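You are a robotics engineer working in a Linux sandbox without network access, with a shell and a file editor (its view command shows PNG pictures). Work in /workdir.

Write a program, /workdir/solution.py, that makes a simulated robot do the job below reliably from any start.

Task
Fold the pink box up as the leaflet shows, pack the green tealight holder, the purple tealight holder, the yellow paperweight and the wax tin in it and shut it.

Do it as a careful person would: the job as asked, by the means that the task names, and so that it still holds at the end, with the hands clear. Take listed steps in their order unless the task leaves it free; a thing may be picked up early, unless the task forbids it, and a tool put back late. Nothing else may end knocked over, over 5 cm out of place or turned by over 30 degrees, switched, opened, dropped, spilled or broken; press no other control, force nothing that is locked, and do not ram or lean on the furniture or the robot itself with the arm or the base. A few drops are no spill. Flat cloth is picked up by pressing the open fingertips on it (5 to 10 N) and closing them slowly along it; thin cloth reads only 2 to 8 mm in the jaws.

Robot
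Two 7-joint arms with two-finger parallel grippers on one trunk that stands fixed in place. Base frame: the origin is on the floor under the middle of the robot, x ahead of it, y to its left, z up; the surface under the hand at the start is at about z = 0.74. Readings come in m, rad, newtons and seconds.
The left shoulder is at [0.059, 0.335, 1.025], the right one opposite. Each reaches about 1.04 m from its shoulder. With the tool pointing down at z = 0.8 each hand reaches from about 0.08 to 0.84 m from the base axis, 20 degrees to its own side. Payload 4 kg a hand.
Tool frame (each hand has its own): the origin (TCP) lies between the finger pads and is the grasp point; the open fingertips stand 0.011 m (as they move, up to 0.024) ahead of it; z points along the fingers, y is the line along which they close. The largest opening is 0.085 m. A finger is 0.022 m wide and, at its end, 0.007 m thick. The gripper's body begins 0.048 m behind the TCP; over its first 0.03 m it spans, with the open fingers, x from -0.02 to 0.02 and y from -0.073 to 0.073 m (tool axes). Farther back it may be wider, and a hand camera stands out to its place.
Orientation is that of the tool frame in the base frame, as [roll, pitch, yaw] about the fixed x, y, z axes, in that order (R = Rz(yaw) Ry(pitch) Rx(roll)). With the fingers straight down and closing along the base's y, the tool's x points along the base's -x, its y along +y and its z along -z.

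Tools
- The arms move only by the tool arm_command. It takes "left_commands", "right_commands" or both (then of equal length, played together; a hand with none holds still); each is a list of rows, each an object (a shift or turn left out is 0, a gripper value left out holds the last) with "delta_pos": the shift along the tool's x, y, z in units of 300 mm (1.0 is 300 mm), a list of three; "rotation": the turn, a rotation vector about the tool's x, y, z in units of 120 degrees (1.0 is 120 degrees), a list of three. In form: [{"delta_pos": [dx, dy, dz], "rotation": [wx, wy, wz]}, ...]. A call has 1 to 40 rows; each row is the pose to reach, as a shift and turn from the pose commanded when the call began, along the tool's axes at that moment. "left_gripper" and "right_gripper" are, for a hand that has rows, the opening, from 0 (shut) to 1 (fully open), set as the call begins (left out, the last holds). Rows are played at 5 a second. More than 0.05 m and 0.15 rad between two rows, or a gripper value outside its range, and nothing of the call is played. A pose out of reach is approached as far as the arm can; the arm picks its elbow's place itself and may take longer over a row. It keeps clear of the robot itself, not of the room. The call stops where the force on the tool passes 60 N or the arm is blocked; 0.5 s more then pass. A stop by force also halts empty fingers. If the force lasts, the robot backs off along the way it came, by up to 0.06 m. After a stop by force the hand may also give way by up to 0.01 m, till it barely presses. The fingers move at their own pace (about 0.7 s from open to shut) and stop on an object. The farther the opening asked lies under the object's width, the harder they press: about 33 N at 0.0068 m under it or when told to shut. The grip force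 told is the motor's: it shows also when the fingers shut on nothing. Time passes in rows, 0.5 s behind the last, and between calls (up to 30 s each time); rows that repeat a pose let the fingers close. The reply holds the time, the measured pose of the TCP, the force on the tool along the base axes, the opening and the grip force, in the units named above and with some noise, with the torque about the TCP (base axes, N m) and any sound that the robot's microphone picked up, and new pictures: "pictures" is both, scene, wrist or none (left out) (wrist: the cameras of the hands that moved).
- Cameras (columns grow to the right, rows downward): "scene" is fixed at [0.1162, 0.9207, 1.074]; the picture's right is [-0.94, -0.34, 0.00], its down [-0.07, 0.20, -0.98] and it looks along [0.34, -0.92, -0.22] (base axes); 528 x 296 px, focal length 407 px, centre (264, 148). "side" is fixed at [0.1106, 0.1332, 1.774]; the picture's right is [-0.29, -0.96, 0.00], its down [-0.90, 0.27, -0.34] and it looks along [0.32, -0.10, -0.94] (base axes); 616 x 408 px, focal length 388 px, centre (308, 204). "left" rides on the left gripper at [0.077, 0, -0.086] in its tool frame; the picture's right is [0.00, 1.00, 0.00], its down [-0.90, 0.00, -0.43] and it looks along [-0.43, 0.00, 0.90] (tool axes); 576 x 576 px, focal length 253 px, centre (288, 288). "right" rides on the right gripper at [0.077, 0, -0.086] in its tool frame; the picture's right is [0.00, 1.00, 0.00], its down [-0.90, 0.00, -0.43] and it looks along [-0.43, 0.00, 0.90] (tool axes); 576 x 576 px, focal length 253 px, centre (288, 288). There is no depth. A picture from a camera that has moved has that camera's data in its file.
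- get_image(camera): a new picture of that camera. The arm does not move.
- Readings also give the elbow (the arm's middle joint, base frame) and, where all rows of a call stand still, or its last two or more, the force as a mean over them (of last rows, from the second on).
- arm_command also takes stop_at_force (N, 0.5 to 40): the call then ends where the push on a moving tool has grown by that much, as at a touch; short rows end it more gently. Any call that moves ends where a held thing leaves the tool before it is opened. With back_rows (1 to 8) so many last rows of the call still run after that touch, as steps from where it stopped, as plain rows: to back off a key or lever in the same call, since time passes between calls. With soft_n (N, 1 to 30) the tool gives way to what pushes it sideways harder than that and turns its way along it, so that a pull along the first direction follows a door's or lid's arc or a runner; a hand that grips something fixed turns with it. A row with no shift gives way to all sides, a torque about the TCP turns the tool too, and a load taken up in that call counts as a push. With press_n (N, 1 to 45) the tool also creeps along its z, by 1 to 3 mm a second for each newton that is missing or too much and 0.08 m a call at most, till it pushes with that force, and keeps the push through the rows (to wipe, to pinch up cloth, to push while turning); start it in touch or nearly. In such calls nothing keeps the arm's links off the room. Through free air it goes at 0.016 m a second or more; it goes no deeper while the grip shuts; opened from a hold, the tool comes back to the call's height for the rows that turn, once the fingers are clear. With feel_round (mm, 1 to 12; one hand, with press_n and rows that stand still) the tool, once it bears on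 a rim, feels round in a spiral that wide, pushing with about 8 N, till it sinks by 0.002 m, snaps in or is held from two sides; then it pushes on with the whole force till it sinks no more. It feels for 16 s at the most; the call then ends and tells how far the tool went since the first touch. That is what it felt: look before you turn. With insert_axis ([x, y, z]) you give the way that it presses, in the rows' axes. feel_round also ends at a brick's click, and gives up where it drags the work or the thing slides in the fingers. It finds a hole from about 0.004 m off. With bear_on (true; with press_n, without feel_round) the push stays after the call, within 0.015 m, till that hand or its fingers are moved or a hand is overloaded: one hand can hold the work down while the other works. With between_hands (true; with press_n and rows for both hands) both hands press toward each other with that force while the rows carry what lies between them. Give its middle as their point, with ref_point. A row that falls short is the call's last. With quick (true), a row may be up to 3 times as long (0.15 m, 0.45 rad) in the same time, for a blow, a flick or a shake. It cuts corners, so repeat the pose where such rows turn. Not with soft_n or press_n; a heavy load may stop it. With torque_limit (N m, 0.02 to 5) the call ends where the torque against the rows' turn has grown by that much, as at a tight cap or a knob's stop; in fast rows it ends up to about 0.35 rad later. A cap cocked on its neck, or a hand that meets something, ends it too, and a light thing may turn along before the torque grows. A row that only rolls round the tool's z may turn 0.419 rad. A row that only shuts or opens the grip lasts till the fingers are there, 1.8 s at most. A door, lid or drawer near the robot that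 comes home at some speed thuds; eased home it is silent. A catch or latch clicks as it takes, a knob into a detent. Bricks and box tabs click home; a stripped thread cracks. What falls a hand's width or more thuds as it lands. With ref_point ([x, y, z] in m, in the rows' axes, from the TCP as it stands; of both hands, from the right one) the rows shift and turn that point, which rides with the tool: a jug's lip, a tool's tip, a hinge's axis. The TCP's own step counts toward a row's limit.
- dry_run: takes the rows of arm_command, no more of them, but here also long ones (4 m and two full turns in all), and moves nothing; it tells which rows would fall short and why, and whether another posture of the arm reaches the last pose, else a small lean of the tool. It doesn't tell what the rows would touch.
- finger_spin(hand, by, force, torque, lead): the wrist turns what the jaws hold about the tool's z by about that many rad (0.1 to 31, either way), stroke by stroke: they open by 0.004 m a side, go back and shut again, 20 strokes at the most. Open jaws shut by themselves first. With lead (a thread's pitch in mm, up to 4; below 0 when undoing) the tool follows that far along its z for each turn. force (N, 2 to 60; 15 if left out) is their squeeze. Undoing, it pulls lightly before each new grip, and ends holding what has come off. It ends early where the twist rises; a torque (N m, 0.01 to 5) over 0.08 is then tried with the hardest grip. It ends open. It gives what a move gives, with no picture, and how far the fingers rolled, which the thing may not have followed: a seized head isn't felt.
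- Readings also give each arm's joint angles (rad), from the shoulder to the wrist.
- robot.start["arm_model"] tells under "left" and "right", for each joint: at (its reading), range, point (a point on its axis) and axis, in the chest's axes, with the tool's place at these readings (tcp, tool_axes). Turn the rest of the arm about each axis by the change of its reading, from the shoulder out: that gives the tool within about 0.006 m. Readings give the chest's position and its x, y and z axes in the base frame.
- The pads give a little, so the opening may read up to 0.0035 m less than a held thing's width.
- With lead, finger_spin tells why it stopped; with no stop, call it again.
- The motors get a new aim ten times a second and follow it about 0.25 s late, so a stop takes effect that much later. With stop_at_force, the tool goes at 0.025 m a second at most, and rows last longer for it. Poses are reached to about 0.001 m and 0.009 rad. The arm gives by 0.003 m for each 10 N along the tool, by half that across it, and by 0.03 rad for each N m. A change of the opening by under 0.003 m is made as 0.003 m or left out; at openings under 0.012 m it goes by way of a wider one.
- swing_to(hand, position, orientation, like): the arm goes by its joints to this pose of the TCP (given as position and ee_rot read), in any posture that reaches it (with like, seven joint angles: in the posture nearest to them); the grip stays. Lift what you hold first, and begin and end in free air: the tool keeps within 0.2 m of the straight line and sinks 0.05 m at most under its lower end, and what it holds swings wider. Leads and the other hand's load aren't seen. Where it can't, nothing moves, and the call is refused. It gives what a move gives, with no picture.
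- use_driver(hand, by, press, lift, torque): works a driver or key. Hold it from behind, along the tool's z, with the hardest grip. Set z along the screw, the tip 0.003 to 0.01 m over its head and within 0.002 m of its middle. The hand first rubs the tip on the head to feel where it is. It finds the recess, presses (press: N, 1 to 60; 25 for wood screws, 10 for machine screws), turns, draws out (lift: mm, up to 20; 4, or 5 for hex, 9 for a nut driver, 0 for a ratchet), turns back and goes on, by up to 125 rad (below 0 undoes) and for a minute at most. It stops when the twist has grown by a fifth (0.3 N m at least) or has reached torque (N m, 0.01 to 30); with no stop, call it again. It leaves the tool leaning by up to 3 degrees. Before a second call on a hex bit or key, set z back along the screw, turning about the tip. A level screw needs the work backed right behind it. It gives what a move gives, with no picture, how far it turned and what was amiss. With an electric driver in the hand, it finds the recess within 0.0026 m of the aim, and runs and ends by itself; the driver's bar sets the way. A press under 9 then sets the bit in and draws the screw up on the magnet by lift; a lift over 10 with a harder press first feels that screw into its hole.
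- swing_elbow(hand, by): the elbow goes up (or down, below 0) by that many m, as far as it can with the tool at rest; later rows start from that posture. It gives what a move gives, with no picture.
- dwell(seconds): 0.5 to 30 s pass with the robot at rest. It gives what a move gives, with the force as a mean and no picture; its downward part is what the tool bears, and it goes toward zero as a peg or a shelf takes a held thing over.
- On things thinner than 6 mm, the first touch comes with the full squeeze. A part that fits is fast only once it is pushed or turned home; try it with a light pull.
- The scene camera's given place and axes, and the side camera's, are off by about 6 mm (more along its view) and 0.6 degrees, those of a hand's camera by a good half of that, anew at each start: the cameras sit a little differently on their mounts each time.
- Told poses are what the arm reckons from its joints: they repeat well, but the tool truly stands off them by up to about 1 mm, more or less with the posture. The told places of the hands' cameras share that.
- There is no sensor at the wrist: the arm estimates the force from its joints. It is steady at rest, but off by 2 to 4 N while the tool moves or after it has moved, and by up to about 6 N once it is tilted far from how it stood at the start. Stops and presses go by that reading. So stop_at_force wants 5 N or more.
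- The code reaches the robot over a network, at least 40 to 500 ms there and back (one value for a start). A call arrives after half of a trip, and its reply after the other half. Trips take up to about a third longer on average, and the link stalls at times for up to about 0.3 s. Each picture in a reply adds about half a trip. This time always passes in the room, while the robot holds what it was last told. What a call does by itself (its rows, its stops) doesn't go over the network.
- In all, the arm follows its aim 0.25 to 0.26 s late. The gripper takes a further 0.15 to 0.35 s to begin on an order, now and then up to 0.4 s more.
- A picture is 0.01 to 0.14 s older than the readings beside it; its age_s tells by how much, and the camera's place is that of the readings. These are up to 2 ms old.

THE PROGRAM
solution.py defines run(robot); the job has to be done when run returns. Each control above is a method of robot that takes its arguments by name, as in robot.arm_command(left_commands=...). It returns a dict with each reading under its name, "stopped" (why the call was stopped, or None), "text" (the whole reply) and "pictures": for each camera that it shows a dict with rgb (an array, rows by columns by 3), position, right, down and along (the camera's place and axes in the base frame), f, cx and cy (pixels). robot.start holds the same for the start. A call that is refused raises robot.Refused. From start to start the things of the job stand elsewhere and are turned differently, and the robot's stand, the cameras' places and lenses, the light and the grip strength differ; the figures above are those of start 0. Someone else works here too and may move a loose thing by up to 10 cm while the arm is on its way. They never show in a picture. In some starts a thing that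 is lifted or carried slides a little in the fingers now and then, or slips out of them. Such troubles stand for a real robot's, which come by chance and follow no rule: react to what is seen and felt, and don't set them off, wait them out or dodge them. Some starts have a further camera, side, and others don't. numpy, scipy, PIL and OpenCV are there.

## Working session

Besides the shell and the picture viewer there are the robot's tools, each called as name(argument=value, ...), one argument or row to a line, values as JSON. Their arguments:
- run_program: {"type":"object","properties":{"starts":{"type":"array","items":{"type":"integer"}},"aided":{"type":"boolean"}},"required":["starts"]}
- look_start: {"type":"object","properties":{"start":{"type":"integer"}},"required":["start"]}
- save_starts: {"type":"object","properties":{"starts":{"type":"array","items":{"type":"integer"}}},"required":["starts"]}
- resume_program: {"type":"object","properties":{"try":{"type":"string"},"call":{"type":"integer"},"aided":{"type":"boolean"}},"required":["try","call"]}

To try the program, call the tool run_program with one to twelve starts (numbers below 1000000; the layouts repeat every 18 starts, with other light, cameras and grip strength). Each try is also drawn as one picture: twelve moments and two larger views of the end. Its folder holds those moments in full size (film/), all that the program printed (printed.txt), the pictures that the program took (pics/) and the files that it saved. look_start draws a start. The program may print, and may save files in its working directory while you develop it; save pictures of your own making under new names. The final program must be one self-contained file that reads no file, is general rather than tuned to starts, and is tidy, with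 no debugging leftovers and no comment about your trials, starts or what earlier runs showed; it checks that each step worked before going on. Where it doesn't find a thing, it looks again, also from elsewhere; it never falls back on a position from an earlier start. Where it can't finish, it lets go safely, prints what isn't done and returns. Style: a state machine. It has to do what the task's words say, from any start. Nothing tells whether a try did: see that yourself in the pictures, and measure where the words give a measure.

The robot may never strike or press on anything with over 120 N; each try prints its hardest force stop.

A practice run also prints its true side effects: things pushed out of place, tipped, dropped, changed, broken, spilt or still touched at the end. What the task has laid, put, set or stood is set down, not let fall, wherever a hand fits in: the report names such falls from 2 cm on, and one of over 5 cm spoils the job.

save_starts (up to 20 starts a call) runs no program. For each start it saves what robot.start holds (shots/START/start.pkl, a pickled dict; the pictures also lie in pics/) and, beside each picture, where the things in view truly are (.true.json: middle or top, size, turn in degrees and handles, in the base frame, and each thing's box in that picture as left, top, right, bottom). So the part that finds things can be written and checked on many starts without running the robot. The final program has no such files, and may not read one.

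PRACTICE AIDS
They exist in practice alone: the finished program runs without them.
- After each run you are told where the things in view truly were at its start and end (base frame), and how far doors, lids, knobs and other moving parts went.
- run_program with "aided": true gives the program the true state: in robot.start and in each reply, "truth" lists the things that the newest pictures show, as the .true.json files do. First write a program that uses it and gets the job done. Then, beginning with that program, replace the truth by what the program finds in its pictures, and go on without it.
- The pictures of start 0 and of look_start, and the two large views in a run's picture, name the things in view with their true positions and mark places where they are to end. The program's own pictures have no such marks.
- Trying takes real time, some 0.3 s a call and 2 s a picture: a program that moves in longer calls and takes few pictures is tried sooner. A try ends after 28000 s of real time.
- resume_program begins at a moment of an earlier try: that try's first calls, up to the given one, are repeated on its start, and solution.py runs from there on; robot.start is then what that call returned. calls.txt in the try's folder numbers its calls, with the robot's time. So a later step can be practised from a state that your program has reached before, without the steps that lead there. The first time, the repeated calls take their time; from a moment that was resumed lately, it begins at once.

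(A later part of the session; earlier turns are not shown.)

run_program(
  starts=[100,101,102,103,104,105,106,107,108,109,110,111],
  aided=true,
)

```text
start 100: the program ran to its end; ended at 113 s after 49 calls; force stops 0; side effects: none; picture: runs/068_start100/film.png
truly, at the start (base frame, m): pink box middle [0.507, 0.036, 0.741], turned -84.0 degrees; green tealight holder middle [0.431, 0.243, 0.751], turned 161.0 degrees; pink box inside top [0.509, 0.036, 0.743], turned -84.0 degrees; purple tealight holder middle [0.62, -0.222, 0.751], turned -137.0 degrees; yellow paperweight middle [0.516, -0.297, 0.749], turned -167.0 degrees; wax tin middle [0.579, 0.263, 0.749], turned 124.0 degrees; pink box right side middle [0.52, -0.075, 0.741], turned to 0.0 degrees (shut 90.0, open 0.0); pink box right front ear middle [0.423, -0.085, 0.741], turned to -0.0 degrees (shut 90.0, open 0.0); pink box left back ear middle [0.59, 0.157, 0.741], turned to 0.0 degrees (shut 90.0, open 0.0); pink box left side middle [0.495, 0.146, 0.741], turned to 0.0 degrees (shut 90.0, open 0.0); pink box right back ear middle [0.615, -0.064, 0.741], turned to 0.0 degrees (shut 90.0, open 0.0); pink box left lid wing middle [0.685, 0.157, 0.741], turned to 0.0 degrees (shut 90.0, open 0.0); pink box left front ear middle [0.398, 0.135, 0.741], turned to -0.0 degrees (shut 90.0, open 0.0); pink box front wall middle [0.412, 0.025, 0.741], turned to -0.0 degrees (shut 90.0, open 0.0); pink box wall top middle [0.384, 0.022, 0.741], turned to -0.0 degrees (shut 90.0, open 0.0); pink box right lid wing middle [0.708, -0.043, 0.741], turned to 0.0 degrees (shut 90.0, open 0.0)
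truly, at the end (base frame, m): pink box middle [0.507, 0.036, 0.741], turned -84.0 degrees; green tealight holder middle [0.431, 0.243, 0.751], turned 161.0 degrees; pink box inside top [0.509, 0.036, 0.743], turned -84.0 degrees; purple tealight holder middle [0.62, -0.222, 0.751], turned -137.0 degrees; yellow paperweight middle [0.516, -0.297, 0.749], turned -167.0 degrees; wax tin middle [0.579, 0.263, 0.749], turned 124.0 degrees; pink box right front ear middle [0.423, -0.085, 0.741], turned to -0.0 degrees (shut 90.0, open 0.0); pink box left side middle [0.495, 0.146, 0.741], turned to 0.0 degrees (shut 90.0, open 0.0); pink box right side middle [0.52, -0.075, 0.741], turned to 0.0 degrees (shut 90.0, open 0.0); pink box left front ear middle [0.398, 0.135, 0.741], turned to -0.0 degrees (shut 90.0, open 0.0); pink box left back ear middle [0.59, 0.157, 0.741], turned to 0.0 degrees (shut 90.0, open 0.0); pink box right back ear middle [0.615, -0.064, 0.741], turned to 0.0 degrees (shut 90.0, open 0.0); folded teal t-shirt middle [0.496, -0.495, 0.771], turned -89.0 degrees; folded teal t-shirt middle [0.499, -0.491, 0.75], turned -91.0 degrees; pink box left lid wing middle [0.685, 0.157, 0.741], turned to 0.0 degrees (shut 90.0, open 0.0); pink box front wall middle [0.412, 0.025, 0.741], turned to -0.0 degrees (shut 90.0, open 0.0)
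truly, parts that move: pink box right side turns from 90 (shut) to 0 (open) degrees: 0 at the start, 0 to 0 on the way, 0 at the end; pink box right front ear turns from 90 (shut) to 0 (open) degrees: -0 at the start, -0 to -0 on the way, -0 at the end; pink box left back ear turns from 90 (shut) to 0 (open) degrees: 0 at the start, 0 to 0 on the way, 0 at the end; pink box left side turns from 90 (shut) to 0 (open) degrees: 0 at the start, 0 to 0 on the way, 0 at the end; pink box right back ear turns from 90 (shut) to 0 (open) degrees: 0 at the start, 0 to 0 on the way, 0 at the end; pink box left lid wing turns from 90 (shut) to 0 (open) degrees: 0 at the start, 0 to 0 on the way, 0 at the end; pink box left front ear turns from 90 (shut) to 0 (open) degrees: -0 at the start, -0 to -0 on the way, -0 at the end; pink box front wall turns from 90 (shut) to 0 (open) degrees: -0 at the start, -0 to -0 on the way, -0 at the end
gh 1.1 e2.0 | gc 0.8 e1.9 | ph 0.7 e0.7 | pc 0.4 e0.7 | yh 0.6 e0.9 | yc 0.6 e1.1 | wh 0.4 e1.2 | wc 0.5 e3.1

start 101: the program ran to its end; ended at 133 s after 51 calls; force stops 0; side effects: none; picture: runs/068_start101/film.png
truly, at the start (base frame, m): pink box middle [0.493, -0.002, 0.741], turned -71.0 degrees; green tealight holder middle [0.379, 0.303, 0.751], turned 111.0 degrees; pink box inside top [0.494, -0.001, 0.743], turned -71.0 degrees; purple tealight holder middle [0.698, -0.126, 0.751], turned -175.0 degrees; yellow paperweight middle [0.651, -0.269, 0.749], turned -55.0 degrees; wax tin middle [0.512, 0.289, 0.749], turned -155.0 degrees; pink box right side middle [0.528, -0.107, 0.741], turned to 0.0 degrees (shut 90.0, open 0.0); pink box right front ear middle [0.436, -0.138, 0.741], turned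 to -0.0 degrees (shut 90.0, open 0.0); pink box right back ear middle [0.619, -0.076, 0.741], turned to 0.0 degrees (shut 90.0, open 0.0); pink box front wall middle [0.401, -0.033, 0.741], turned to -0.0 degrees (shut 90.0, open 0.0); pink box back wall middle [0.584, 0.029, 0.741], turned to -0.0 degrees (shut 90.0, open 0.0); pink box wall top middle [0.375, -0.042, 0.741], turned to -0.0 degrees (shut 90.0, open 0.0); pink box inner wall middle [0.349, -0.051, 0.741], turned to 0.0 degrees (shut 90.0, open 0.0); pink box right lid wing middle [0.705, -0.036, 0.741], turned to 0.0 degrees (shut 90.0, open 0.0); pink box left back ear middle [0.548, 0.134, 0.741], turned to 0.0 degrees (shut 90.0, open 0.0); pink box left side middle [0.457, 0.103, 0.741], turned to 0.0 degrees (shut 90.0, open 0.0)
truly, at the end (base frame, m): pink box middle [0.493, -0.002, 0.741], turned -71.0 degrees; green tealight holder middle [0.379, 0.303, 0.751], turned 111.0 degrees; pink box inside top [0.494, -0.001, 0.743], turned -71.0 degrees; purple tealight holder middle [0.698, -0.126, 0.751], turned -175.0 degrees; yellow paperweight middle [0.651, -0.269, 0.749], turned -55.0 degrees; wax tin middle [0.512, 0.289, 0.749], turned -155.0 degrees; pink box right front ear middle [0.436, -0.138, 0.741], turned to -0.0 degrees (shut 90.0, open 0.0); folded teal t-shirt middle [0.446, -0.445, 0.771], turned -89.0 degrees; pink box left back ear middle [0.548, 0.134, 0.741], turned to 0.0 degrees (shut 90.0, open 0.0); pink box left side middle [0.457, 0.103, 0.741], turned to 0.0 degrees (shut 90.0, open 0.0); folded teal t-shirt middle [0.449, -0.44, 0.75], turned -91.0 degrees; pink box right side middle [0.528, -0.107, 0.741], turned to 0.0 degrees (shut 90.0, open 0.0); pink box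 left lid wing middle [0.64, 0.154, 0.741], turned to 0.0 degrees (shut 90.0, open 0.0); pink box left front ear middle [0.365, 0.072, 0.741], turned to -0.0 degrees (shut 90.0, open 0.0); pink box right back ear middle [0.619, -0.076, 0.741], turned to 0.0 degrees (shut 90.0, open 0.0); pink box front wall middle [0.401, -0.033, 0.741], turned to -0.0 degrees (shut 90.0, open 0.0)
truly, parts that move: pink box right side turns from 90 (shut) to 0 (open) degrees: 0 at the start, 0 to 0 on the way, 0 at the end; pink box right front ear turns from 90 (shut) to 0 (open) degrees: -0 at the start, -0 to -0 on the way, -0 at the end; pink box right back ear turns from 90 (shut) to 0 (open) degrees: 0 at the start, 0 to 0 on the way, 0 at the end; pink box front wall turns from 90 (shut) to 0 (open) degrees: -0 at the start, -0 to -0 on the way, -0 at the end; pink box back wall turns from 90 (shut) to 0 (open) degrees: -0 at the start, -0 to -0 on the way, -0 at the end; pink box wall top turns from 90 (shut) to 0 (open) degrees: -0 at the start, -0 to -0 on the way, -0 at the end; pink box inner wall turns from 90 (shut) to 0 (open) degrees: 0 at the start, 0 to 0 on the way, 0 at the end; pink box right lid wing turns from 90 (shut) to 0 (open) degrees: 0 at the start, 0 to 0 on the way, 0 at the end
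gh 0.3 e2.1 | gc 0.4 e1.7 | ph 0.3 e1.1 | pc 0.2 e1.2 | yh 0.5 e1.9 | yc 0.3 e2.5 | wh 0.4 e1.6 | wc 0.4 e1.0

start 102: the program ran to its end; ended at 149 s after 51 calls; force stops 0; side effects: none; picture: runs/068_start102/film.png
truly, at the start (base frame, m): pink box middle [0.565, -0.034, 0.741], turned -43.0 degrees; green tealight holder middle [0.388, 0.23, 0.751], turned -157.0 degrees; pink box inside top [0.566, -0.033, 0.743], turned -43.0 degrees; purple tealight holder middle [0.829, -0.171, 0.751], turned 38.0 degrees; yellow paperweight middle [0.651, -0.186, 0.749], turned -83.0 degrees; wax tin middle [0.445, 0.1, 0.749], turned -133.0 degrees; pink box inner wall middle [0.461, -0.145, 0.741], turned to -0.0 degrees (shut 90.0, open 0.0); pink box wall top middle [0.48, -0.125, 0.741], turned to -0.0 degrees (shut 90.0, open 0.0); pink box right front ear middle [0.579, -0.181, 0.741], turned to -0.0 degrees (shut 90.0, open 0.0); pink box front wall middle [0.499, -0.104, 0.741], turned to -0.0 degrees (shut 90.0, open 0.0); pink box right side middle [0.646, -0.11, 0.741], turned to 0.0 degrees (shut 90.0, open 0.0); pink box left front ear middle [0.417, -0.029, 0.741], turned to -0.0 degrees (shut 90.0, open 0.0); pink box left side middle [0.483, 0.042, 0.741], turned to 0.0 degrees (shut 90.0, open 0.0); pink box right back ear middle [0.711, -0.039, 0.741], turned to 0.0 degrees (shut 90.0, open 0.0); pink box back wall middle [0.63, 0.037, 0.741], turned to -0.0 degrees (shut 90.0, open 0.0); pink box left back ear middle [0.549, 0.112, 0.741], turned to 0.0 degrees (shut 90.0, open 0.0)
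truly, at the end (base frame, m): pink box middle [0.565, -0.034, 0.741], turned -43.0 degrees; green tealight holder middle [0.388, 0.23, 0.751], turned -157.0 degrees; pink box inside top [0.566, -0.033, 0.743], turned -43.0 degrees; purple tealight holder middle [0.829, -0.171, 0.751], turned 38.0 degrees; yellow paperweight middle [0.651, -0.186, 0.749], turned -83.0 degrees; wax tin middle [0.445, 0.1, 0.749], turned -133.0 degrees; pink box left back ear middle [0.549, 0.112, 0.741], turned to 0.0 degrees (shut 90.0, open 0.0); pink box inner wall middle [0.461, -0.145, 0.741], turned to -0.0 degrees (shut 90.0, open 0.0); pink box left lid wing middle [0.621, 0.174, 0.741], turned to 0.0 degrees (shut 90.0, open 0.0); pink box right front ear middle [0.579, -0.181, 0.741], turned to -0.0 degrees (shut 90.0, open 0.0); pink box wall top middle [0.48, -0.125, 0.741], turned to -0.0 degrees (shut 90.0, open 0.0); pink box left side middle [0.483, 0.042, 0.741], turned to 0.0 degrees (shut 90.0, open 0.0); pink box front wall middle [0.499, -0.104, 0.741], turned to -0.0 degrees (shut 90.0, open 0.0); pink box back wall middle [0.63, 0.037, 0.741], turned to -0.0 degrees (shut 90.0, open 0.0); pink box lid middle [0.692, 0.103, 0.741], turned to -0.0 degrees (shut 90.0, open 0.0); pink box right side middle [0.646, -0.11, 0.741], turned to 0.0 degrees (shut 90.0, open 0.0)
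truly, parts that move: pink box inner wall turns from 90 (shut) to 0 (open) degrees: -0 at the start, -0 to -0 on the way, -0 at the end; pink box wall top turns from 90 (shut) to 0 (open) degrees: -0 at the start, -0 to -0 on the way, -0 at the end; pink box right front ear turns from 90 (shut) to 0 (open) degrees: -0 at the start, -0 to -0 on the way, -0 at the end; pink box front wall turns from 90 (shut) to 0 (open) degrees: -0 at the start, -0 to -0 on the way, -0 at the end; pink box right side turns from 90 (shut) to 0 (open) degrees: 0 at the start, 0 to 0 on the way, 0 at the end; pink box left front ear turns from 90 (shut) to 0 (open) degrees: -0 at the start, -0 to -0 on the way, -0 at the end; pink box left side turns from 90 (shut) to 0 (open) degrees: 0 at the start, 0 to 0 on the way, 0 at the end; pink box right back ear turns from 90 (shut) to 0 (open) degrees: 0 at the start, 0 to 0 on the way, 0 at the end
gh 0.2 e1.5 | gc 0.2 e1.5 | ph 0.3 e1.8 | pc 0.3 e1.6 | yh 0.5 e1.3 | yc 0.7 e2.0 | wh 0.3 e1.2 | wc 0.2 e1.3

start 103: the program ran to its end; ended at 134 s after 50 calls; force stops 0; side effects: none; picture: runs/068_start103/film.png
truly, at the start (base frame, m): pink box middle [0.486, 0.018, 0.741], turned -104.0 degrees; green tealight holder middle [0.58, 0.227, 0.751], turned 88.0 degrees; pink box inside top [0.487, 0.017, 0.743], turned -104.0 degrees; purple tealight holder middle [0.454, -0.193, 0.751], turned 41.0 degrees; yellow paperweight middle [0.48, -0.286, 0.749], turned 71.0 degrees; wax tin middle [0.356, 0.224, 0.749], turned -65.0 degrees; pink box left front ear middle [0.418, 0.149, 0.741], turned to -0.0 degrees (shut 90.0, open 0.0); pink box left side middle [0.513, 0.125, 0.741], turned to 0.0 degrees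 (shut 90.0, open 0.0); pink box front wall middle [0.392, 0.041, 0.741], turned to -0.0 degrees (shut 90.0, open 0.0); pink box wall top middle [0.365, 0.048, 0.741], turned to -0.0 degrees (shut 90.0, open 0.0); pink box inner wall middle [0.339, 0.055, 0.741], turned to 0.0 degrees (shut 90.0, open 0.0); pink box right back ear middle [0.551, -0.113, 0.741], turned to 0.0 degrees (shut 90.0, open 0.0); pink box right side middle [0.458, -0.09, 0.741], turned to 0.0 degrees (shut 90.0, open 0.0); pink box left back ear middle [0.606, 0.102, 0.741], turned to 0.0 degrees (shut 90.0, open 0.0); pink box right lid wing middle [0.645, -0.126, 0.741], turned to 0.0 degrees (shut 90.0, open 0.0); pink box back wall middle [0.579, -0.006, 0.741], turned to -0.0 degrees (shut 90.0, open 0.0)
truly, at the end (base frame, m): pink box middle [0.486, 0.018, 0.741], turned -104.0 degrees; green tealight holder middle [0.58, 0.227, 0.751], turned 88.0 degrees; pink box inside top [0.487, 0.017, 0.743], turned -104.0 degrees; purple tealight holder middle [0.454, -0.193, 0.751], turned 41.0 degrees; yellow paperweight middle [0.48, -0.286, 0.749], turned 71.0 degrees; wax tin middle [0.356, 0.224, 0.749], turned -65.0 degrees; pink box left front ear middle [0.418, 0.149, 0.741], turned to -0.0 degrees (shut 90.0, open 0.0); pink box right back ear middle [0.551, -0.113, 0.741], turned to 0.0 degrees (shut 90.0, open 0.0); pink box right side middle [0.458, -0.09, 0.741], turned to 0.0 degrees (shut 90.0, open 0.0); pink box left side middle [0.513, 0.125, 0.741], turned to 0.0 degrees (shut 90.0, open 0.0); pink box right front ear middle [0.364, -0.066, 0.741], turned to -0.0 degrees (shut 90.0, open 0.0); pink box right lid wing middle [0.645, -0.126, 0.741], turned to 0.0 degrees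 (shut 90.0, open 0.0); folded teal t-shirt middle [0.446, -0.495, 0.771], turned -89.0 degrees; pink box left back ear middle [0.606, 0.102, 0.741], turned to 0.0 degrees (shut 90.0, open 0.0); folded teal t-shirt middle [0.449, -0.49, 0.75], turned -91.0 degrees; pink box front wall middle [0.392, 0.041, 0.741], turned to -0.0 degrees (shut 90.0, open 0.0)
truly, parts that move: pink box left front ear turns from 90 (shut) to 0 (open) degrees: -0 at the start, -0 to -0 on the way, -0 at the end; pink box left side turns from 90 (shut) to 0 (open) degrees: 0 at the start, 0 to 0 on the way, 0 at the end; pink box front wall turns from 90 (shut) to 0 (open) degrees: -0 at the start, -0 to -0 on the way, -0 at the end; pink box wall top turns from 90 (shut) to 0 (open) degrees: -0 at the start, -0 to -0 on the way, -0 at the end; pink box inner wall turns from 90 (shut) to 0 (open) degrees: 0 at the start, 0 to 0 on the way, 0 at the end; pink box right back ear turns from 90 (shut) to 0 (open) degrees: 0 at the start, 0 to 0 on the way, 0 at the end; pink box right side turns from 90 (shut) to 0 (open) degrees: 0 at the start, 0 to 0 on the way, 0 at the end; pink box left back ear turns from 90 (shut) to 0 (open) degrees: 0 at the start, 0 to 0 on the way, 0 at the end
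gh 0.2 e1.5 | gc 0.2 e1.5 | ph 0.3 e1.9 | pc 0.3 e2.0 | yh 0.6 e2.8 | yc 0.6 e3.2 | wh 0.2 e1.6 | wc 0.3 e2.3

start 104: the program ran to its end; ended at 158 s after 58 calls; force stops 0; side effects: none; picture: runs/068_start104/film.png
truly, at the start (base frame, m): pink box middle [0.502, -0.031, 0.741], turned -60.0 degrees; green tealight holder middle [0.398, 0.167, 0.751], turned -14.0 degrees; pink box inside top [0.503, -0.03, 0.743], turned -60.0 degrees; purple tealight holder middle [0.297, -0.166, 0.751], turned 61.0 degrees; yellow paperweight middle [0.44, -0.296, 0.749], turned -14.0 degrees; wax tin middle [0.547, 0.277, 0.749], turned 170.0 degrees; pink box right front ear middle [0.473, -0.176, 0.741], turned to -0.0 degrees (shut 90.0, open 0.0); pink box right side middle [0.557, -0.127, 0.741], turned to 0.0 degrees (shut 90.0, open 0.0); pink box left back ear middle [0.53, 0.113, 0.741], turned to 0.0 degrees (shut 90.0, open 0.0); pink box wall top middle [0.394, -0.093, 0.741], turned to -0.0 degrees (shut 90.0, open 0.0); pink box inner wall middle [0.37, -0.106, 0.741], turned to -0.0 degrees (shut 90.0, open 0.0); pink box front wall middle [0.418, -0.079, 0.741], turned to -0.0 degrees (shut 90.0, open 0.0); pink box left lid wing middle [0.617, 0.151, 0.741], turned to 0.0 degrees (shut 90.0, open 0.0); folded teal t-shirt middle [0.446, -0.495, 0.771], turned -89.0 degrees; pink box left side middle [0.446, 0.066, 0.741], turned to 0.0 degrees (shut 90.0, open 0.0); folded teal t-shirt middle [0.449, -0.49, 0.75], turned -91.0 degrees
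truly, at the end (base frame, m): pink box middle [0.502, -0.031, 0.741], turned -60.0 degrees; green tealight holder middle [0.398, 0.167, 0.751], turned -14.0 degrees; pink box inside top [0.503, -0.03, 0.743], turned -60.0 degrees; purple tealight holder middle [0.297, -0.166, 0.751], turned 61.0 degrees; yellow paperweight middle [0.44, -0.296, 0.749], turned -14.0 degrees; wax tin middle [0.512, 0.213, 0.749], turned 170.0 degrees; pink box right front ear middle [0.473, -0.176, 0.741], turned to -0.0 degrees (shut 90.0, open 0.0); pink box left back ear middle [0.53, 0.113, 0.741], turned to 0.0 degrees (shut 90.0, open 0.0); folded teal t-shirt middle [0.446, -0.495, 0.771], turned -89.0 degrees; pink box left lid wing middle [0.617, 0.151, 0.741], turned to 0.0 degrees (shut 90.0, open 0.0); pink box left side middle [0.446, 0.066, 0.741], turned to 0.0 degrees (shut 90.0, open 0.0); folded teal t-shirt middle [0.449, -0.49, 0.75], turned -91.0 degrees; pink box right side middle [0.557, -0.127, 0.741], turned to 0.0 degrees (shut 90.0, open 0.0); pink box inner wall middle [0.37, -0.106, 0.741], turned to -0.0 degrees (shut 90.0, open 0.0); pink box wall top middle [0.394, -0.093, 0.741], turned to -0.0 degrees (shut 90.0, open 0.0); pink box front wall middle [0.418, -0.079, 0.741], turned to -0.0 degrees (shut 90.0, open 0.0)
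truly, parts that move: pink box right front ear turns from 90 (shut) to 0 (open) degrees: -0 at the start, -0 to -0 on the way, -0 at the end; pink box right side turns from 90 (shut) to 0 (open) degrees: 0 at the start, 0 to 0 on the way, 0 at the end; pink box left back ear turns from 90 (shut) to 0 (open) degrees: 0 at the start, 0 to 0 on the way, 0 at the end; pink box wall top turns from 90 (shut) to 0 (open) degrees: -0 at the start, -0 to -0 on the way, -0 at the end; pink box inner wall turns from 90 (shut) to 0 (open) degrees: -0 at the start, -0 to -0 on the way, -0 at the end; pink box front wall turns from 90 (shut) to 0 (open) degrees: -0 at the start, -0 to -0 on the way, -0 at the end; pink box left lid wing turns from 90 (shut) to 0 (open) degrees: 0 at the start, 0 to 0 on the way, 0 at the end; pink box left side turns from 90 (shut) to 0 (open) degrees: 0 at the start, 0 to 0 on the way, 0 at the end
gh 0.9 e1.0 | gc 0.2 e0.5 | ph 0.3 e1.7 | pc 0.3 e1.7 | yh 0.5 e0.9 | yc 0.4 e1.8 | wh 0.3 e1.7 | wc 0.4 e1.0 | wh 0.3 e1.2 | wc 0.3 e1.1

start 105: the program ran to its end; ended at 242 s after 93 calls; force stops 0; side effects: none; picture: runs/068_start105/film.png
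truly, at the start (base frame, m): pink box middle [0.578, 0.003, 0.741], turned -51.0 degrees; green tealight holder middle [0.419, 0.12, 0.751], turned -158.0 degrees; pink box inside top [0.579, 0.005, 0.743], turned -51.0 degrees; purple tealight holder middle [0.774, -0.147, 0.751], turned -26.0 degrees; yellow paperweight middle [0.743, -0.251, 0.749], turned -99.0 degrees; wax tin middle [0.445, 0.229, 0.749], turned 24.0 degrees; pink box right front ear middle [0.573, -0.144, 0.741], turned to -0.0 degrees (shut 90.0, open 0.0); pink box inner wall middle [0.461, -0.093, 0.741], turned to -0.0 degrees (shut 90.0, open 0.0); pink box wall top middle [0.482, -0.075, 0.741], turned to -0.0 degrees (shut 90.0, open 0.0); pink box front wall middle [0.503, -0.058, 0.741], turned to -0.0 degrees (shut 90.0, open 0.0); pink box right side middle [0.648, -0.082, 0.741], turned to 0.0 degrees (shut 90.0, open 0.0); pink box left back ear middle [0.581, 0.15, 0.741], turned to 0.0 degrees (shut 90.0, open 0.0); pink box left side middle [0.507, 0.089, 0.741], turned to 0.0 degrees (shut 90.0, open 0.0); pink box left lid wing middle [0.661, 0.202, 0.741], turned to 0.0 degrees (shut 90.0, open 0.0); pink box left front ear middle [0.432, 0.027, 0.741], turned to -0.0 degrees (shut 90.0, open 0.0); pink box back wall middle [0.652, 0.065, 0.741], turned to -0.0 degrees (shut 90.0, open 0.0)
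truly, at the end (base frame, m): pink box middle [0.578, 0.003, 0.741], turned -51.0 degrees; green tealight holder middle [0.419, 0.12, 0.751], turned -158.0 degrees; pink box inside top [0.579, 0.005, 0.743], turned -51.0 degrees; purple tealight holder middle [0.774, -0.147, 0.751], turned -26.0 degrees; yellow paperweight middle [0.743, -0.251, 0.749], turned -99.0 degrees; wax tin middle [0.354, 0.191, 0.749], turned 17.0 degrees; pink box right front ear middle [0.573, -0.144, 0.741], turned to -0.0 degrees (shut 90.0, open 0.0); pink box left back ear middle [0.581, 0.15, 0.741], turned to 0.0 degrees (shut 90.0, open 0.0); pink box inner wall middle [0.461, -0.093, 0.741], turned to -0.0 degrees (shut 90.0, open 0.0); pink box left side middle [0.507, 0.089, 0.741], turned to 0.0 degrees (shut 90.0, open 0.0); pink box wall top middle [0.482, -0.075, 0.741], turned to -0.0 degrees (shut 90.0, open 0.0); pink box left lid wing middle [0.661, 0.202, 0.741], turned to 0.0 degrees (shut 90.0, open 0.0); pink box front wall middle [0.503, -0.058, 0.741], turned to -0.0 degrees (shut 90.0, open 0.0); pink box left front ear middle [0.432, 0.027, 0.741], turned to -0.0 degrees (shut 90.0, open 0.0); pink box right side middle [0.648, -0.082, 0.741], turned to 0.0 degrees (shut 90.0, open 0.0); pink box back wall middle [0.652, 0.065, 0.741], turned to -0.0 degrees (shut 90.0, open 0.0)
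truly, parts that move: pink box right front ear turns from 90 (shut) to 0 (open) degrees: -0 at the start, -0 to -0 on the way, -0 at the end; pink box inner wall turns from 90 (shut) to 0 (open) degrees: -0 at the start, -0 to -0 on the way, -0 at the end; pink box wall top turns from 90 (shut) to 0 (open) degrees: -0 at the start, -0 to -0 on the way, -0 at the end; pink box front wall turns from 90 (shut) to 0 (open) degrees: -0 at the start, -0 to -0 on the way, -0 at the end; pink box right side turns from 90 (shut) to 0 (open) degrees: 0 at the start, 0 to 0 on the way, 0 at the end; pink box left back ear turns from 90 (shut) to 0 (open) degrees: 0 at the start, 0 to 0 on the way, 0 at the end; pink box left side turns from 90 (shut) to 0 (open) degrees: 0 at the start, 0 to 0 on the way, 0 at the end; pink box left lid wing turns from 90 (shut) to 0 (open) degrees: 0 at the start, 0 to 0 on the way, 0 at the end
gh 0.2 e0.6 | gc 0.2 e0.7 | ph 0.3 e2.2 | pc 0.2 e2.0 | yh 6.2 e1.8 | yh NONE e3.7 | yh NONE e3.4 | yh 0.5 e0.5 | TROUBLE the yellow paperweight does not stay where it is | wh 0.3 e1.8 | wc 0.4 e0.2 | wh 0.4 e1.5 | wc 0.3 e2.6

start 106: the program ran to its end; ended at 134 s after 50 calls; force stops 0; side effects: none; picture: runs/068_start106/film.png
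truly, at the start (base frame, m): pink box middle [0.379, -0.019, 0.741], turned -78.0 degrees; green tealight holder middle [0.386, 0.25, 0.751], turned -91.0 degrees; pink box inside top [0.38, -0.018, 0.743], turned -78.0 degrees; purple tealight holder middle [0.32, -0.228, 0.751], turned 24.0 degrees; yellow paperweight middle [0.538, -0.286, 0.749], turned 35.0 degrees; wax tin middle [0.522, 0.274, 0.749], turned 165.0 degrees; pink box right back ear middle [0.496, -0.107, 0.741], turned to 0.0 degrees (shut 90.0, open 0.0); pink box right lid wing middle [0.586, -0.077, 0.741], turned to 0.0 degrees (shut 90.0, open 0.0); pink box right side middle [0.402, -0.127, 0.741], turned to 0.0 degrees (shut 90.0, open 0.0); pink box left back ear middle [0.449, 0.11, 0.741], turned to 0.0 degrees (shut 90.0, open 0.0); pink box back wall middle [0.473, 0.002, 0.741], turned to -0.0 degrees (shut 90.0, open 0.0); pink box left side middle [0.356, 0.09, 0.741], turned to 0.0 degrees (shut 90.0, open 0.0); pink box left lid wing middle [0.544, 0.119, 0.741], turned to 0.0 degrees (shut 90.0, open 0.0); pink box lid middle [0.562, 0.021, 0.741], turned to -0.0 degrees (shut 90.0, open 0.0); pink box right front ear middle [0.307, -0.147, 0.741], turned to -0.0 degrees (shut 90.0, open 0.0); pink box lid flap middle [0.646, 0.039, 0.741], turned to 0.0 degrees (shut 90.0, open 0.0)
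truly, at the end (base frame, m): pink box middle [0.379, -0.019, 0.741], turned -78.0 degrees; green tealight holder middle [0.386, 0.25, 0.751], turned -91.0 degrees; pink box inside top [0.38, -0.018, 0.743], turned -78.0 degrees; purple tealight holder middle [0.32, -0.228, 0.751], turned 24.0 degrees; yellow paperweight middle [0.538, -0.286, 0.749], turned 35.0 degrees; wax tin middle [0.522, 0.274, 0.749], turned 165.0 degrees; pink box left back ear middle [0.449, 0.11, 0.741], turned to 0.0 degrees (shut 90.0, open 0.0); pink box right side middle [0.402, -0.127, 0.741], turned to 0.0 degrees (shut 90.0, open 0.0); pink box left side middle [0.356, 0.09, 0.741], turned to 0.0 degrees (shut 90.0, open 0.0); pink box left lid wing middle [0.544, 0.119, 0.741], turned to 0.0 degrees (shut 90.0, open 0.0); pink box right front ear middle [0.307, -0.147, 0.741], turned to -0.0 degrees (shut 90.0, open 0.0); folded teal t-shirt middle [0.396, -0.495, 0.771], turned -89.0 degrees; pink box right back ear middle [0.496, -0.107, 0.741], turned to 0.0 degrees (shut 90.0, open 0.0); folded teal t-shirt middle [0.399, -0.491, 0.75], turned -91.0 degrees; pink box left front ear middle [0.26, 0.07, 0.741], turned to -0.0 degrees (shut 90.0, open 0.0); pink box back wall middle [0.473, 0.002, 0.741], turned to -0.0 degrees (shut 90.0, open 0.0)
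truly, parts that move: pink box right back ear turns from 90 (shut) to 0 (open) degrees: 0 at the start, 0 to 0 on the way, 0 at the end; pink box right lid wing turns from 90 (shut) to 0 (open) degrees: 0 at the start, 0 to 0 on the way, 0 at the end; pink box right side turns from 90 (shut) to 0 (open) degrees: 0 at the start, 0 to 0 on the way, 0 at the end; pink box left back ear turns from 90 (shut) to 0 (open) degrees: 0 at the start, 0 to 0 on the way, 0 at the end; pink box back wall turns from 90 (shut) to 0 (open) degrees: -0 at the start, -0 to -0 on the way, -0 at the end; pink box left side turns from 90 (shut) to 0 (open) degrees: 0 at the start, 0 to 0 on the way, 0 at the end; pink box left lid wing turns from 90 (shut) to 0 (open) degrees: 0 at the start, 0 to 0 on the way, 0 at the end; pink box lid turns from 90 (shut) to 0 (open) degrees: -0 at the start, -0 to -0 on the way, -0 at the end
gh 0.2 e0.4 | gc 0.2 e1.0 | ph 0.2 e1.9 | pc 0.4 e1.8 | yh 0.5 e1.4 | yc 0.4 e2.3 | wh 0.3 e1.7 | wc 0.3 e0.8

start 107: the program ran to its end; ended at 132 s after 51 calls; force stops 0; side effects: none; picture: runs/068_start107/film.png
truly, at the start (base frame, m): pink box middle [0.443, -0.035, 0.741], turned -88.0 degrees; green tealight holder middle [0.702, 0.163, 0.751], turned -57.0 degrees; pink box inside top [0.444, -0.035, 0.743], turned -88.0 degrees; purple tealight holder middle [0.342, -0.276, 0.751], turned 19.0 degrees; yellow paperweight middle [0.496, -0.208, 0.749], turned -26.0 degrees; wax tin middle [0.51, 0.189, 0.749], turned 103.0 degrees; pink box right back ear middle [0.541, -0.143, 0.741], turned to 0.0 degrees (shut 90.0, open 0.0); pink box right side middle [0.446, -0.146, 0.741], turned to 0.0 degrees (shut 90.0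, open 0.0); pink box right lid wing middle [0.636, -0.13, 0.741], turned to 0.0 degrees (shut 90.0, open 0.0); pink box right front ear middle [0.348, -0.148, 0.741], turned to -0.0 degrees (shut 90.0, open 0.0); pink box back wall middle [0.539, -0.032, 0.741], turned to -0.0 degrees (shut 90.0, open 0.0); pink box lid middle [0.63, -0.03, 0.741], turned to -0.0 degrees (shut 90.0, open 0.0); pink box front wall middle [0.346, -0.037, 0.741], turned to -0.0 degrees (shut 90.0, open 0.0); pink box left side middle [0.439, 0.076, 0.741], turned to 0.0 degrees (shut 90.0, open 0.0); pink box wall top middle [0.318, -0.038, 0.741], turned to -0.0 degrees (shut 90.0, open 0.0); pink box left back ear middle [0.535, 0.079, 0.741], turned to 0.0 degrees (shut 90.0, open 0.0)
truly, at the end (base frame, m): pink box middle [0.443, -0.035, 0.741], turned -88.0 degrees; green tealight holder middle [0.702, 0.163, 0.751], turned -57.0 degrees; pink box inside top [0.444, -0.035, 0.743], turned -88.0 degrees; purple tealight holder middle [0.342, -0.276, 0.751], turned 19.0 degrees; yellow paperweight middle [0.496, -0.208, 0.749], turned -26.0 degrees; wax tin middle [0.51, 0.189, 0.749], turned 103.0 degrees; pink box right side middle [0.446, -0.146, 0.741], turned to 0.0 degrees (shut 90.0, open 0.0); pink box left side middle [0.439, 0.076, 0.741], turned to 0.0 degrees (shut 90.0, open 0.0); folded teal t-shirt middle [0.446, -0.495, 0.771], turned -89.0 degrees; pink box right front ear middle [0.348, -0.148, 0.741], turned to -0.0 degrees (shut 90.0, open 0.0); pink box left back ear middle [0.535, 0.079, 0.741], turned to 0.0 degrees (shut 90.0, open 0.0); folded teal t-shirt middle [0.449, -0.491, 0.75], turned -91.0 degrees; pink box right back ear middle [0.541, -0.143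, 0.741], turned to 0.0 degrees (shut 90.0, open 0.0); pink box left front ear middle [0.342, 0.074, 0.741], turned to -0.0 degrees (shut 90.0, open 0.0); pink box left lid wing middle [0.63, 0.071, 0.741], turned to 0.0 degrees (shut 90.0, open 0.0); pink box right lid wing middle [0.636, -0.13, 0.741], turned to 0.0 degrees (shut 90.0, open 0.0)
truly, parts that move: pink box right back ear turns from 90 (shut) to 0 (open) degrees: 0 at the start, 0 to 0 on the way, 0 at the end; pink box right side turns from 90 (shut) to 0 (open) degrees: 0 at the start, 0 to 0 on the way, 0 at the end; pink box right lid wing turns from 90 (shut) to 0 (open) degrees: 0 at the start, 0 to 0 on the way, 0 at the end; pink box right front ear turns from 90 (shut) to 0 (open) degrees: -0 at the start, -0 to -0 on the way, -0 at the end; pink box back wall turns from 90 (shut) to 0 (open) degrees: -0 at the start, -0 to -0 on the way, -0 at the end; pink box lid turns from 90 (shut) to 0 (open) degrees: -0 at the start, -0 to -0 on the way, -0 at the end; pink box front wall turns from 90 (shut) to 0 (open) degrees: -0 at the start, -0 to -0 on the way, -0 at the end; pink box left side turns from 90 (shut) to 0 (open) degrees: 0 at the start, 0 to 0 on the way, 0 at the end
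gh 0.2 e0.3 | gc 0.3 e0.4 | ph 0.2 e1.5 | pc 0.3 e1.4 | yh 0.4 e1.2 | yc 0.5 e2.1 | wh 0.5 e0.3 | wc 0.3 e0.3

start 108: the program ran to its end; ended at 151 s after 56 calls; force stops 0; side effects: none; picture: runs/068_start108/film.png
truly, at the start (base frame, m): pink box middle [0.583, 0.092, 0.741], turned 104.0 degrees; green tealight holder middle [0.56, 0.36, 0.751], turned -7.0 degrees; pink box inside top [0.581, 0.092, 0.743], turned 104.0 degrees; purple tealight holder middle [0.29, -0.112, 0.751], turned -128.0 degrees; yellow paperweight middle [0.519, -0.205, 0.749], turned -38.0 degrees; wax tin middle [0.361, 0.289, 0.749], turned 115.0 degrees; pink box left back ear middle [0.518, -0.039, 0.741], turned to 0.0 degrees (shut 90.0, open 0.0); pink box left lid wing middle [0.423, -0.052, 0.741], turned to 0.0 degrees (shut 90.0, open 0.0); pink box left side middle [0.61, -0.016, 0.741], turned to 0.0 degrees (shut 90.0, open 0.0); pink box back wall middle [0.49, 0.068, 0.741], turned to -0.0 degrees (shut 90.0, open 0.0); pink box lid middle [0.402, 0.046, 0.741], turned to 0.0 degrees (shut 90.0, open 0.0); pink box left front ear middle [0.705, 0.009, 0.741], turned to -0.0 degrees (shut 90.0, open 0.0); pink box right side middle [0.555, 0.2, 0.741], turned to 0.0 degrees (shut 90.0, open 0.0); pink box lid flap middle [0.318, 0.024, 0.741], turned to 0.0 degrees (shut 90.0, open 0.0); pink box right back ear middle [0.463, 0.176, 0.741], turned to 0.0 degrees (shut 90.0, open 0.0); folded teal t-shirt middle [0.396, -0.445, 0.771], turned -89.0 degrees
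truly, at the end (base frame, m): pink box middle [0.583, 0.092, 0.741], turned 104.0 degrees; green tealight holder middle [0.56, 0.36, 0.751], turned -7.0 degrees; pink box inside top [0.581, 0.092, 0.743], turned 104.0 degrees; purple tealight holder middle [0.369, -0.157, 0.751], turned -128.0 degrees; yellow paperweight middle [0.519, -0.205, 0.749], turned -38.0 degrees; wax tin middle [0.361, 0.289, 0.749], turned 115.0 degrees; pink box left lid wing middle [0.423, -0.052, 0.741], turned to 0.0 degrees (shut 90.0, open 0.0); pink box left back ear middle [0.518, -0.039, 0.741], turned to 0.0 degrees (shut 90.0, open 0.0); pink box right side middle [0.555, 0.2, 0.741], turned to 0.0 degrees (shut 90.0, open 0.0); pink box right back ear middle [0.463, 0.176, 0.741], turned to 0.0 degrees (shut 90.0, open 0.0); pink box left side middle [0.61, -0.016, 0.741], turned to 0.0 degrees (shut 90.0, open 0.0); pink box right front ear middle [0.65, 0.224, 0.741], turned to -0.0 degrees (shut 90.0, open 0.0); pink box lid middle [0.402, 0.046, 0.741], turned to 0.0 degrees (shut 90.0, open 0.0); pink box right lid wing middle [0.374, 0.143, 0.741], turned to 0.0 degrees (shut 90.0, open 0.0); pink box back wall middle [0.49, 0.068, 0.741], turned to -0.0 degrees (shut 90.0, open 0.0); pink box lid flap middle [0.318, 0.024, 0.741], turned to 0.0 degrees (shut 90.0, open 0.0)
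truly, parts that move: pink box left back ear turns from 90 (shut) to 0 (open) degrees: 0 at the start, 0 to 0 on the way, 0 at the end; pink box left lid wing turns from 90 (shut) to 0 (open) degrees: 0 at the start, 0 to 0 on the way, 0 at the end; pink box left side turns from 90 (shut) to 0 (open) degrees: 0 at the start, 0 to 0 on the way, 0 at the end; pink box back wall turns from 90 (shut) to 0 (open) degrees: -0 at the start, -0 to -0 on the way, -0 at the end; pink box lid turns from 90 (shut) to 0 (open) degrees: 0 at the start, 0 to 0 on the way, 0 at the end; pink box left front ear turns from 90 (shut) to 0 (open) degrees: -0 at the start, -0 to -0 on the way, -0 at the end; pink box right side turns from 90 (shut) to 0 (open) degrees: 0 at the start, 0 to 0 on the way, 0 at the end; pink box lid flap turns from 90 (shut) to 0 (open) degrees: 0 at the start, 0 to 0 on the way, 0 at the end
gh 0.2 e1.0 | gc 0.2 e0.6 | ph 0.5 e6.2 | ph 0.3 e1.8 | pc 0.3 e1.4 | yh 0.4 e1.1 | yc 0.3 e1.6 | wh 0.3 e2.1 | wc 0.3 e1.9

start 109: the program ran to its end; ended at 128 s after 51 calls; force stops 0; side effects: none; picture: runs/068_start109/film.png
truly, at the start (base frame, m): pink box middle [0.383, -0.089, 0.741], turned -72.0 degrees; green tealight holder middle [0.327, 0.182, 0.751], turned -39.0 degrees; pink box inside top [0.385, -0.089, 0.743], turned -72.0 degrees; purple tealight holder middle [0.329, -0.328, 0.751], turned -175.0 degrees; yellow paperweight middle [0.472, -0.32, 0.749], turned -117.0 degrees; wax tin middle [0.45, 0.141, 0.749], turned 143.0 degrees; pink box left lid wing middle [0.533, 0.065, 0.741], turned to 0.0 degrees (shut 90.0, open 0.0); pink box right side middle [0.417, -0.195, 0.741], turned to 0.0 degrees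 (shut 90.0, open 0.0); pink box left back ear middle [0.44, 0.046, 0.741], turned to 0.0 degrees (shut 90.0, open 0.0); pink box right back ear middle [0.508, -0.165, 0.741], turned to 0.0 degrees (shut 90.0, open 0.0); pink box right front ear middle [0.325, -0.225, 0.741], turned to -0.0 degrees (shut 90.0, open 0.0); pink box lid middle [0.561, -0.031, 0.741], turned to -0.0 degrees (shut 90.0, open 0.0); pink box lid flap middle [0.643, -0.005, 0.741], turned to 0.0 degrees (shut 90.0, open 0.0); pink box back wall middle [0.474, -0.06, 0.741], turned to -0.0 degrees (shut 90.0, open 0.0); pink box right lid wing middle [0.595, -0.126, 0.741], turned to 0.0 degrees (shut 90.0, open 0.0); pink box left side middle [0.348, 0.016, 0.741], turned to 0.0 degrees (shut 90.0, open 0.0)
truly, at the end (base frame, m): pink box middle [0.383, -0.089, 0.741], turned -72.0 degrees; green tealight holder middle [0.327, 0.182, 0.751], turned -39.0 degrees; pink box inside top [0.385, -0.089, 0.743], turned -72.0 degrees; purple tealight holder middle [0.329, -0.328, 0.751], turned -175.0 degrees; yellow paperweight middle [0.472, -0.32, 0.749], turned -117.0 degrees; wax tin middle [0.45, 0.141, 0.749], turned 143.0 degrees; pink box left back ear middle [0.44, 0.046, 0.741], turned to 0.0 degrees (shut 90.0, open 0.0); pink box left lid wing middle [0.533, 0.065, 0.741], turned to 0.0 degrees (shut 90.0, open 0.0); pink box right side middle [0.417, -0.195, 0.741], turned to 0.0 degrees (shut 90.0, open 0.0); folded teal t-shirt middle [0.396, -0.545, 0.771], turned -89.0 degrees; pink box right front ear middle [0.325, -0.225, 0.741], turned to -0.0 degrees (shut 90.0, open 0.0); pink box left side middle [0.348, 0.016, 0.741], turned to 0.0 degrees (shut 90.0, open 0.0); folded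 teal t-shirt middle [0.399, -0.54, 0.75], turned -91.0 degrees; pink box right back ear middle [0.508, -0.165, 0.741], turned to 0.0 degrees (shut 90.0, open 0.0); pink box back wall middle [0.474, -0.06, 0.741], turned to -0.0 degrees (shut 90.0, open 0.0); pink box left front ear middle [0.256, -0.014, 0.741], turned to -0.0 degrees (shut 90.0, open 0.0)
truly, parts that move: pink box left lid wing turns from 90 (shut) to 0 (open) degrees: 0 at the start, 0 to 0 on the way, 0 at the end; pink box right side turns from 90 (shut) to 0 (open) degrees: 0 at the start, 0 to 0 on the way, 0 at the end; pink box left back ear turns from 90 (shut) to 0 (open) degrees: 0 at the start, 0 to 0 on the way, 0 at the end; pink box right back ear turns from 90 (shut) to 0 (open) degrees: 0 at the start, 0 to 0 on the way, 0 at the end; pink box right front ear turns from 90 (shut) to 0 (open) degrees: -0 at the start, -0 to -0 on the way, -0 at the end; pink box lid turns from 90 (shut) to 0 (open) degrees: -0 at the start, -0 to -0 on the way, -0 at the end; pink box lid flap turns from 90 (shut) to 0 (open) degrees: 0 at the start, 0 to 0 on the way, 0 at the end; pink box back wall turns from 90 (shut) to 0 (open) degrees: -0 at the start, -0 to -0 on the way, -0 at the end
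gh 0.2 e1.5 | gc 0.2 e1.5 | ph 0.2 e0.9 | pc 0.3 e1.4 | yh 0.3 e1.2 | yc 0.3 e0.3 | wh 0.3 e1.4 | wc 0.3 e1.4

start 110: the program ran to its end; ended at 146 s after 57 calls; force stops 0; side effects: none; picture: runs/068_start110/film.png
truly, at the start (base frame, m): pink box middle [0.41, -0.066, 0.741], turned -101.0 degrees; green tealight holder middle [0.596, 0.108, 0.751], turned -48.0 degrees; pink box inside top [0.412, -0.067, 0.743], turned -101.0 degrees; purple tealight holder middle [0.511, -0.382, 0.751], turned -146.0 degrees; yellow paperweight middle [0.322, -0.398, 0.749], turned -61.0 degrees; wax tin middle [0.29, 0.157, 0.749], turned 48.0 degrees; pink box left front ear middle [0.336, 0.061, 0.741], turned to -0.0 degrees (shut 90.0, open 0.0); pink box left side middle [0.432, 0.043, 0.741], turned to 0.0 degrees (shut 90.0, open 0.0); pink box front wall middle [0.316, -0.048, 0.741], turned to -0.0 degrees (shut 90.0, open 0.0); folded teal t-shirt middle [0.396, -0.595, 0.771], turned -89.0 degrees; pink box wall top middle [0.289, -0.042, 0.741], turned to -0.0 degrees (shut 90.0, open 0.0); folded teal t-shirt middle [0.399, -0.59, 0.75], turned -91.0 degrees; pink box inner wall middle [0.262, -0.037, 0.741], turned to 0.0 degrees (shut 90.0, open 0.0); pink box left back ear middle [0.526, 0.024, 0.741], turned to 0.0 degrees (shut 90.0, open 0.0); white tray middle [0.589, -0.6, 0.749], turned -90.0 degrees; pink box right back ear middle [0.483, -0.194, 0.741], turned to 0.0 degrees (shut 90.0, open 0.0)
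truly, at the end (base frame, m): pink box middle [0.41, -0.066, 0.741], turned -101.0 degrees; green tealight holder middle [0.659, 0.079, 0.751], turned -52.0 degrees; pink box inside top [0.412, -0.067, 0.743], turned -101.0 degrees; purple tealight holder middle [0.511, -0.382, 0.751], turned -146.0 degrees; yellow paperweight middle [0.322, -0.398, 0.749], turned -61.0 degrees; wax tin middle [0.29, 0.157, 0.749], turned 48.0 degrees; pink box right back ear middle [0.483, -0.194, 0.741], turned to 0.0 degrees (shut 90.0, open 0.0); pink box left side middle [0.432, 0.043, 0.741], turned to 0.0 degrees (shut 90.0, open 0.0); pink box right side middle [0.389, -0.175, 0.741], turned to 0.0 degrees (shut 90.0, open 0.0); pink box left front ear middle [0.336, 0.061, 0.741], turned to -0.0 degrees (shut 90.0, open 0.0); pink box left back ear middle [0.526, 0.024, 0.741], turned to 0.0 degrees (shut 90.0, open 0.0); pink box right lid wing middle [0.578, -0.202, 0.741], turned to 0.0 degrees (shut 90.0, open 0.0); pink box right front ear middle [0.293, -0.156, 0.741], turned to -0.0 degrees (shut 90.0, open 0.0); folded teal t-shirt middle [0.396, -0.595, 0.771], turned -89.0 degrees; folded teal t-shirt middle [0.399, -0.59, 0.75], turned -91.0 degrees; pink box back wall middle [0.505, -0.085, 0.741], turned to -0.0 degrees (shut 90.0, open 0.0)
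truly, parts that move: pink box left front ear turns from 90 (shut) to 0 (open) degrees: -0 at the start, -0 to -0 on the way, -0 at the end; pink box left side turns from 90 (shut) to 0 (open) degrees: 0 at the start, 0 to 0 on the way, 0 at the end; pink box front wall turns from 90 (shut) to 0 (open) degrees: -0 at the start, -0 to -0 on the way, -0 at the end; pink box wall top turns from 90 (shut) to 0 (open) degrees: -0 at the start, -0 to -0 on the way, -0 at the end; pink box inner wall turns from 90 (shut) to 0 (open) degrees: 0 at the start, 0 to 0 on the way, 0 at the end; pink box left back ear turns from 90 (shut) to 0 (open) degrees: 0 at the start, 0 to 0 on the way, 0 at the end; pink box right back ear turns from 90 (shut) to 0 (open) degrees: 0 at the start, 0 to 0 on the way, 0 at the end; pink box right lid wing turns from 90 (shut) to 0 (open) degrees: 0 at the start, 0 to 0 on the way, 0 at the end
gh 0.4 e1.5 | gc 0.2 e1.2 | gh 0.3 e1.3 | gc 0.3 e1.2 | ph 0.2 e1.3 | pc 0.2 e0.6 | yh 0.7 e1.0 | yc 0.3 e1.8 | wh 0.4 e2.6 | wc 0.3 e2.4

start 111: the program ran to its end; ended at 143 s after 51 calls; force stops 0; side effects: none; picture: runs/068_start111/film.png
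truly, at the start (base frame, m): pink box middle [0.441, 0.016, 0.741], turned -95.0 degrees; green tealight holder middle [0.397, 0.287, 0.751], turned -60.0 degrees; pink box inside top [0.443, 0.015, 0.743], turned -95.0 degrees; purple tealight holder middle [0.4, -0.26, 0.751], turned -172.0 degrees; yellow paperweight middle [0.619, -0.171, 0.749], turned -21.0 degrees; wax tin middle [0.53, 0.224, 0.749], turned -11.0 degrees; pink box left back ear middle [0.547, 0.117, 0.741], turned to 0.0 degrees (shut 90.0, open 0.0); pink box left side middle [0.452, 0.126, 0.741], turned to 0.0 degrees (shut 90.0, open 0.0); pink box left lid wing middle [0.64, 0.098, 0.741], turned to 0.0 degrees (shut 90.0, open 0.0); pink box left front ear middle [0.355, 0.135, 0.741], turned to -0.0 degrees (shut 90.0, open 0.0); pink box back wall middle [0.537, 0.007, 0.741], turned to -0.0 degrees (shut 90.0, open 0.0); pink box right side middle [0.431, -0.095, 0.741], turned to 0.0 degrees (shut 90.0, open 0.0); pink box right back ear middle [0.526, -0.104, 0.741], turned to 0.0 degrees (shut 90.0, open 0.0); pink box right front ear middle [0.334, -0.086, 0.741], turned to -0.0 degrees (shut 90.0, open 0.0); pink box lid middle [0.628, -0.002, 0.741], turned to 0.0 degrees (shut 90.0, open 0.0); pink box front wall middle [0.345, 0.024, 0.741], turned to -0.0 degrees (shut 90.0, open 0.0)
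truly, at the end (base frame, m): pink box middle [0.441, 0.016, 0.741], turned -95.0 degrees; green tealight holder middle [0.397, 0.287, 0.751], turned -60.0 degrees; pink box inside top [0.443, 0.015, 0.743], turned -95.0 degrees; purple tealight holder middle [0.4, -0.26, 0.751], turned -172.0 degrees; yellow paperweight middle [0.619, -0.171, 0.749], turned -21.0 degrees; wax tin middle [0.53, 0.224, 0.749], turned -11.0 degrees; pink box left side middle [0.452, 0.126, 0.741], turned to 0.0 degrees (shut 90.0, open 0.0); pink box right side middle [0.431, -0.095, 0.741], turned to 0.0 degrees (shut 90.0, open 0.0); pink box right back ear middle [0.526, -0.104, 0.741], turned to 0.0 degrees (shut 90.0, open 0.0); pink box left front ear middle [0.355, 0.135, 0.741], turned to -0.0 degrees (shut 90.0, open 0.0); pink box left back ear middle [0.547, 0.117, 0.741], turned to 0.0 degrees (shut 90.0, open 0.0); pink box right front ear middle [0.334, -0.086, 0.741], turned to -0.0 degrees (shut 90.0, open 0.0); folded teal t-shirt middle [0.396, -0.495, 0.771], turned -89.0 degrees; pink box right lid wing middle [0.621, -0.102, 0.741], turned to 0.0 degrees (shut 90.0, open 0.0); folded teal t-shirt middle [0.399, -0.49, 0.75], turned -91.0 degrees; pink box left lid wing middle [0.64, 0.098, 0.741], turned to 0.0 degrees (shut 90.0, open 0.0)
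truly, parts that move: pink box left back ear turns from 90 (shut) to 0 (open) degrees: 0 at the start, 0 to 0 on the way, 0 at the end; pink box left side turns from 90 (shut) to 0 (open) degrees: 0 at the start, 0 to 0 on the way, 0 at the end; pink box left lid wing turns from 90 (shut) to 0 (open) degrees: 0 at the start, 0 to 0 on the way, 0 at the end; pink box left front ear turns from 90 (shut) to 0 (open) degrees: -0 at the start, -0 to -0 on the way, -0 at the end; pink box back wall turns from 90 (shut) to 0 (open) degrees: -0 at the start, -0 to -0 on the way, -0 at the end; pink box right side turns from 90 (shut) to 0 (open) degrees: 0 at the start, 0 to 0 on the way, 0 at the end; pink box right back ear turns from 90 (shut) to 0 (open) degrees: 0 at the start, 0 to 0 on the way, 0 at the end; pink box right front ear turns from 90 (shut) to 0 (open) degrees: -0 at the start, -0 to -0 on the way, -0 at the end
gh 0.3 e1.4 | gc 0.3 e1.4 | ph 0.2 e0.6 | pc 0.3 e0.8 | yh 0.3 e1.5 | yc 0.3 e2.3 | wh 0.3 e2.0 | wc 0.3 e2.5
```

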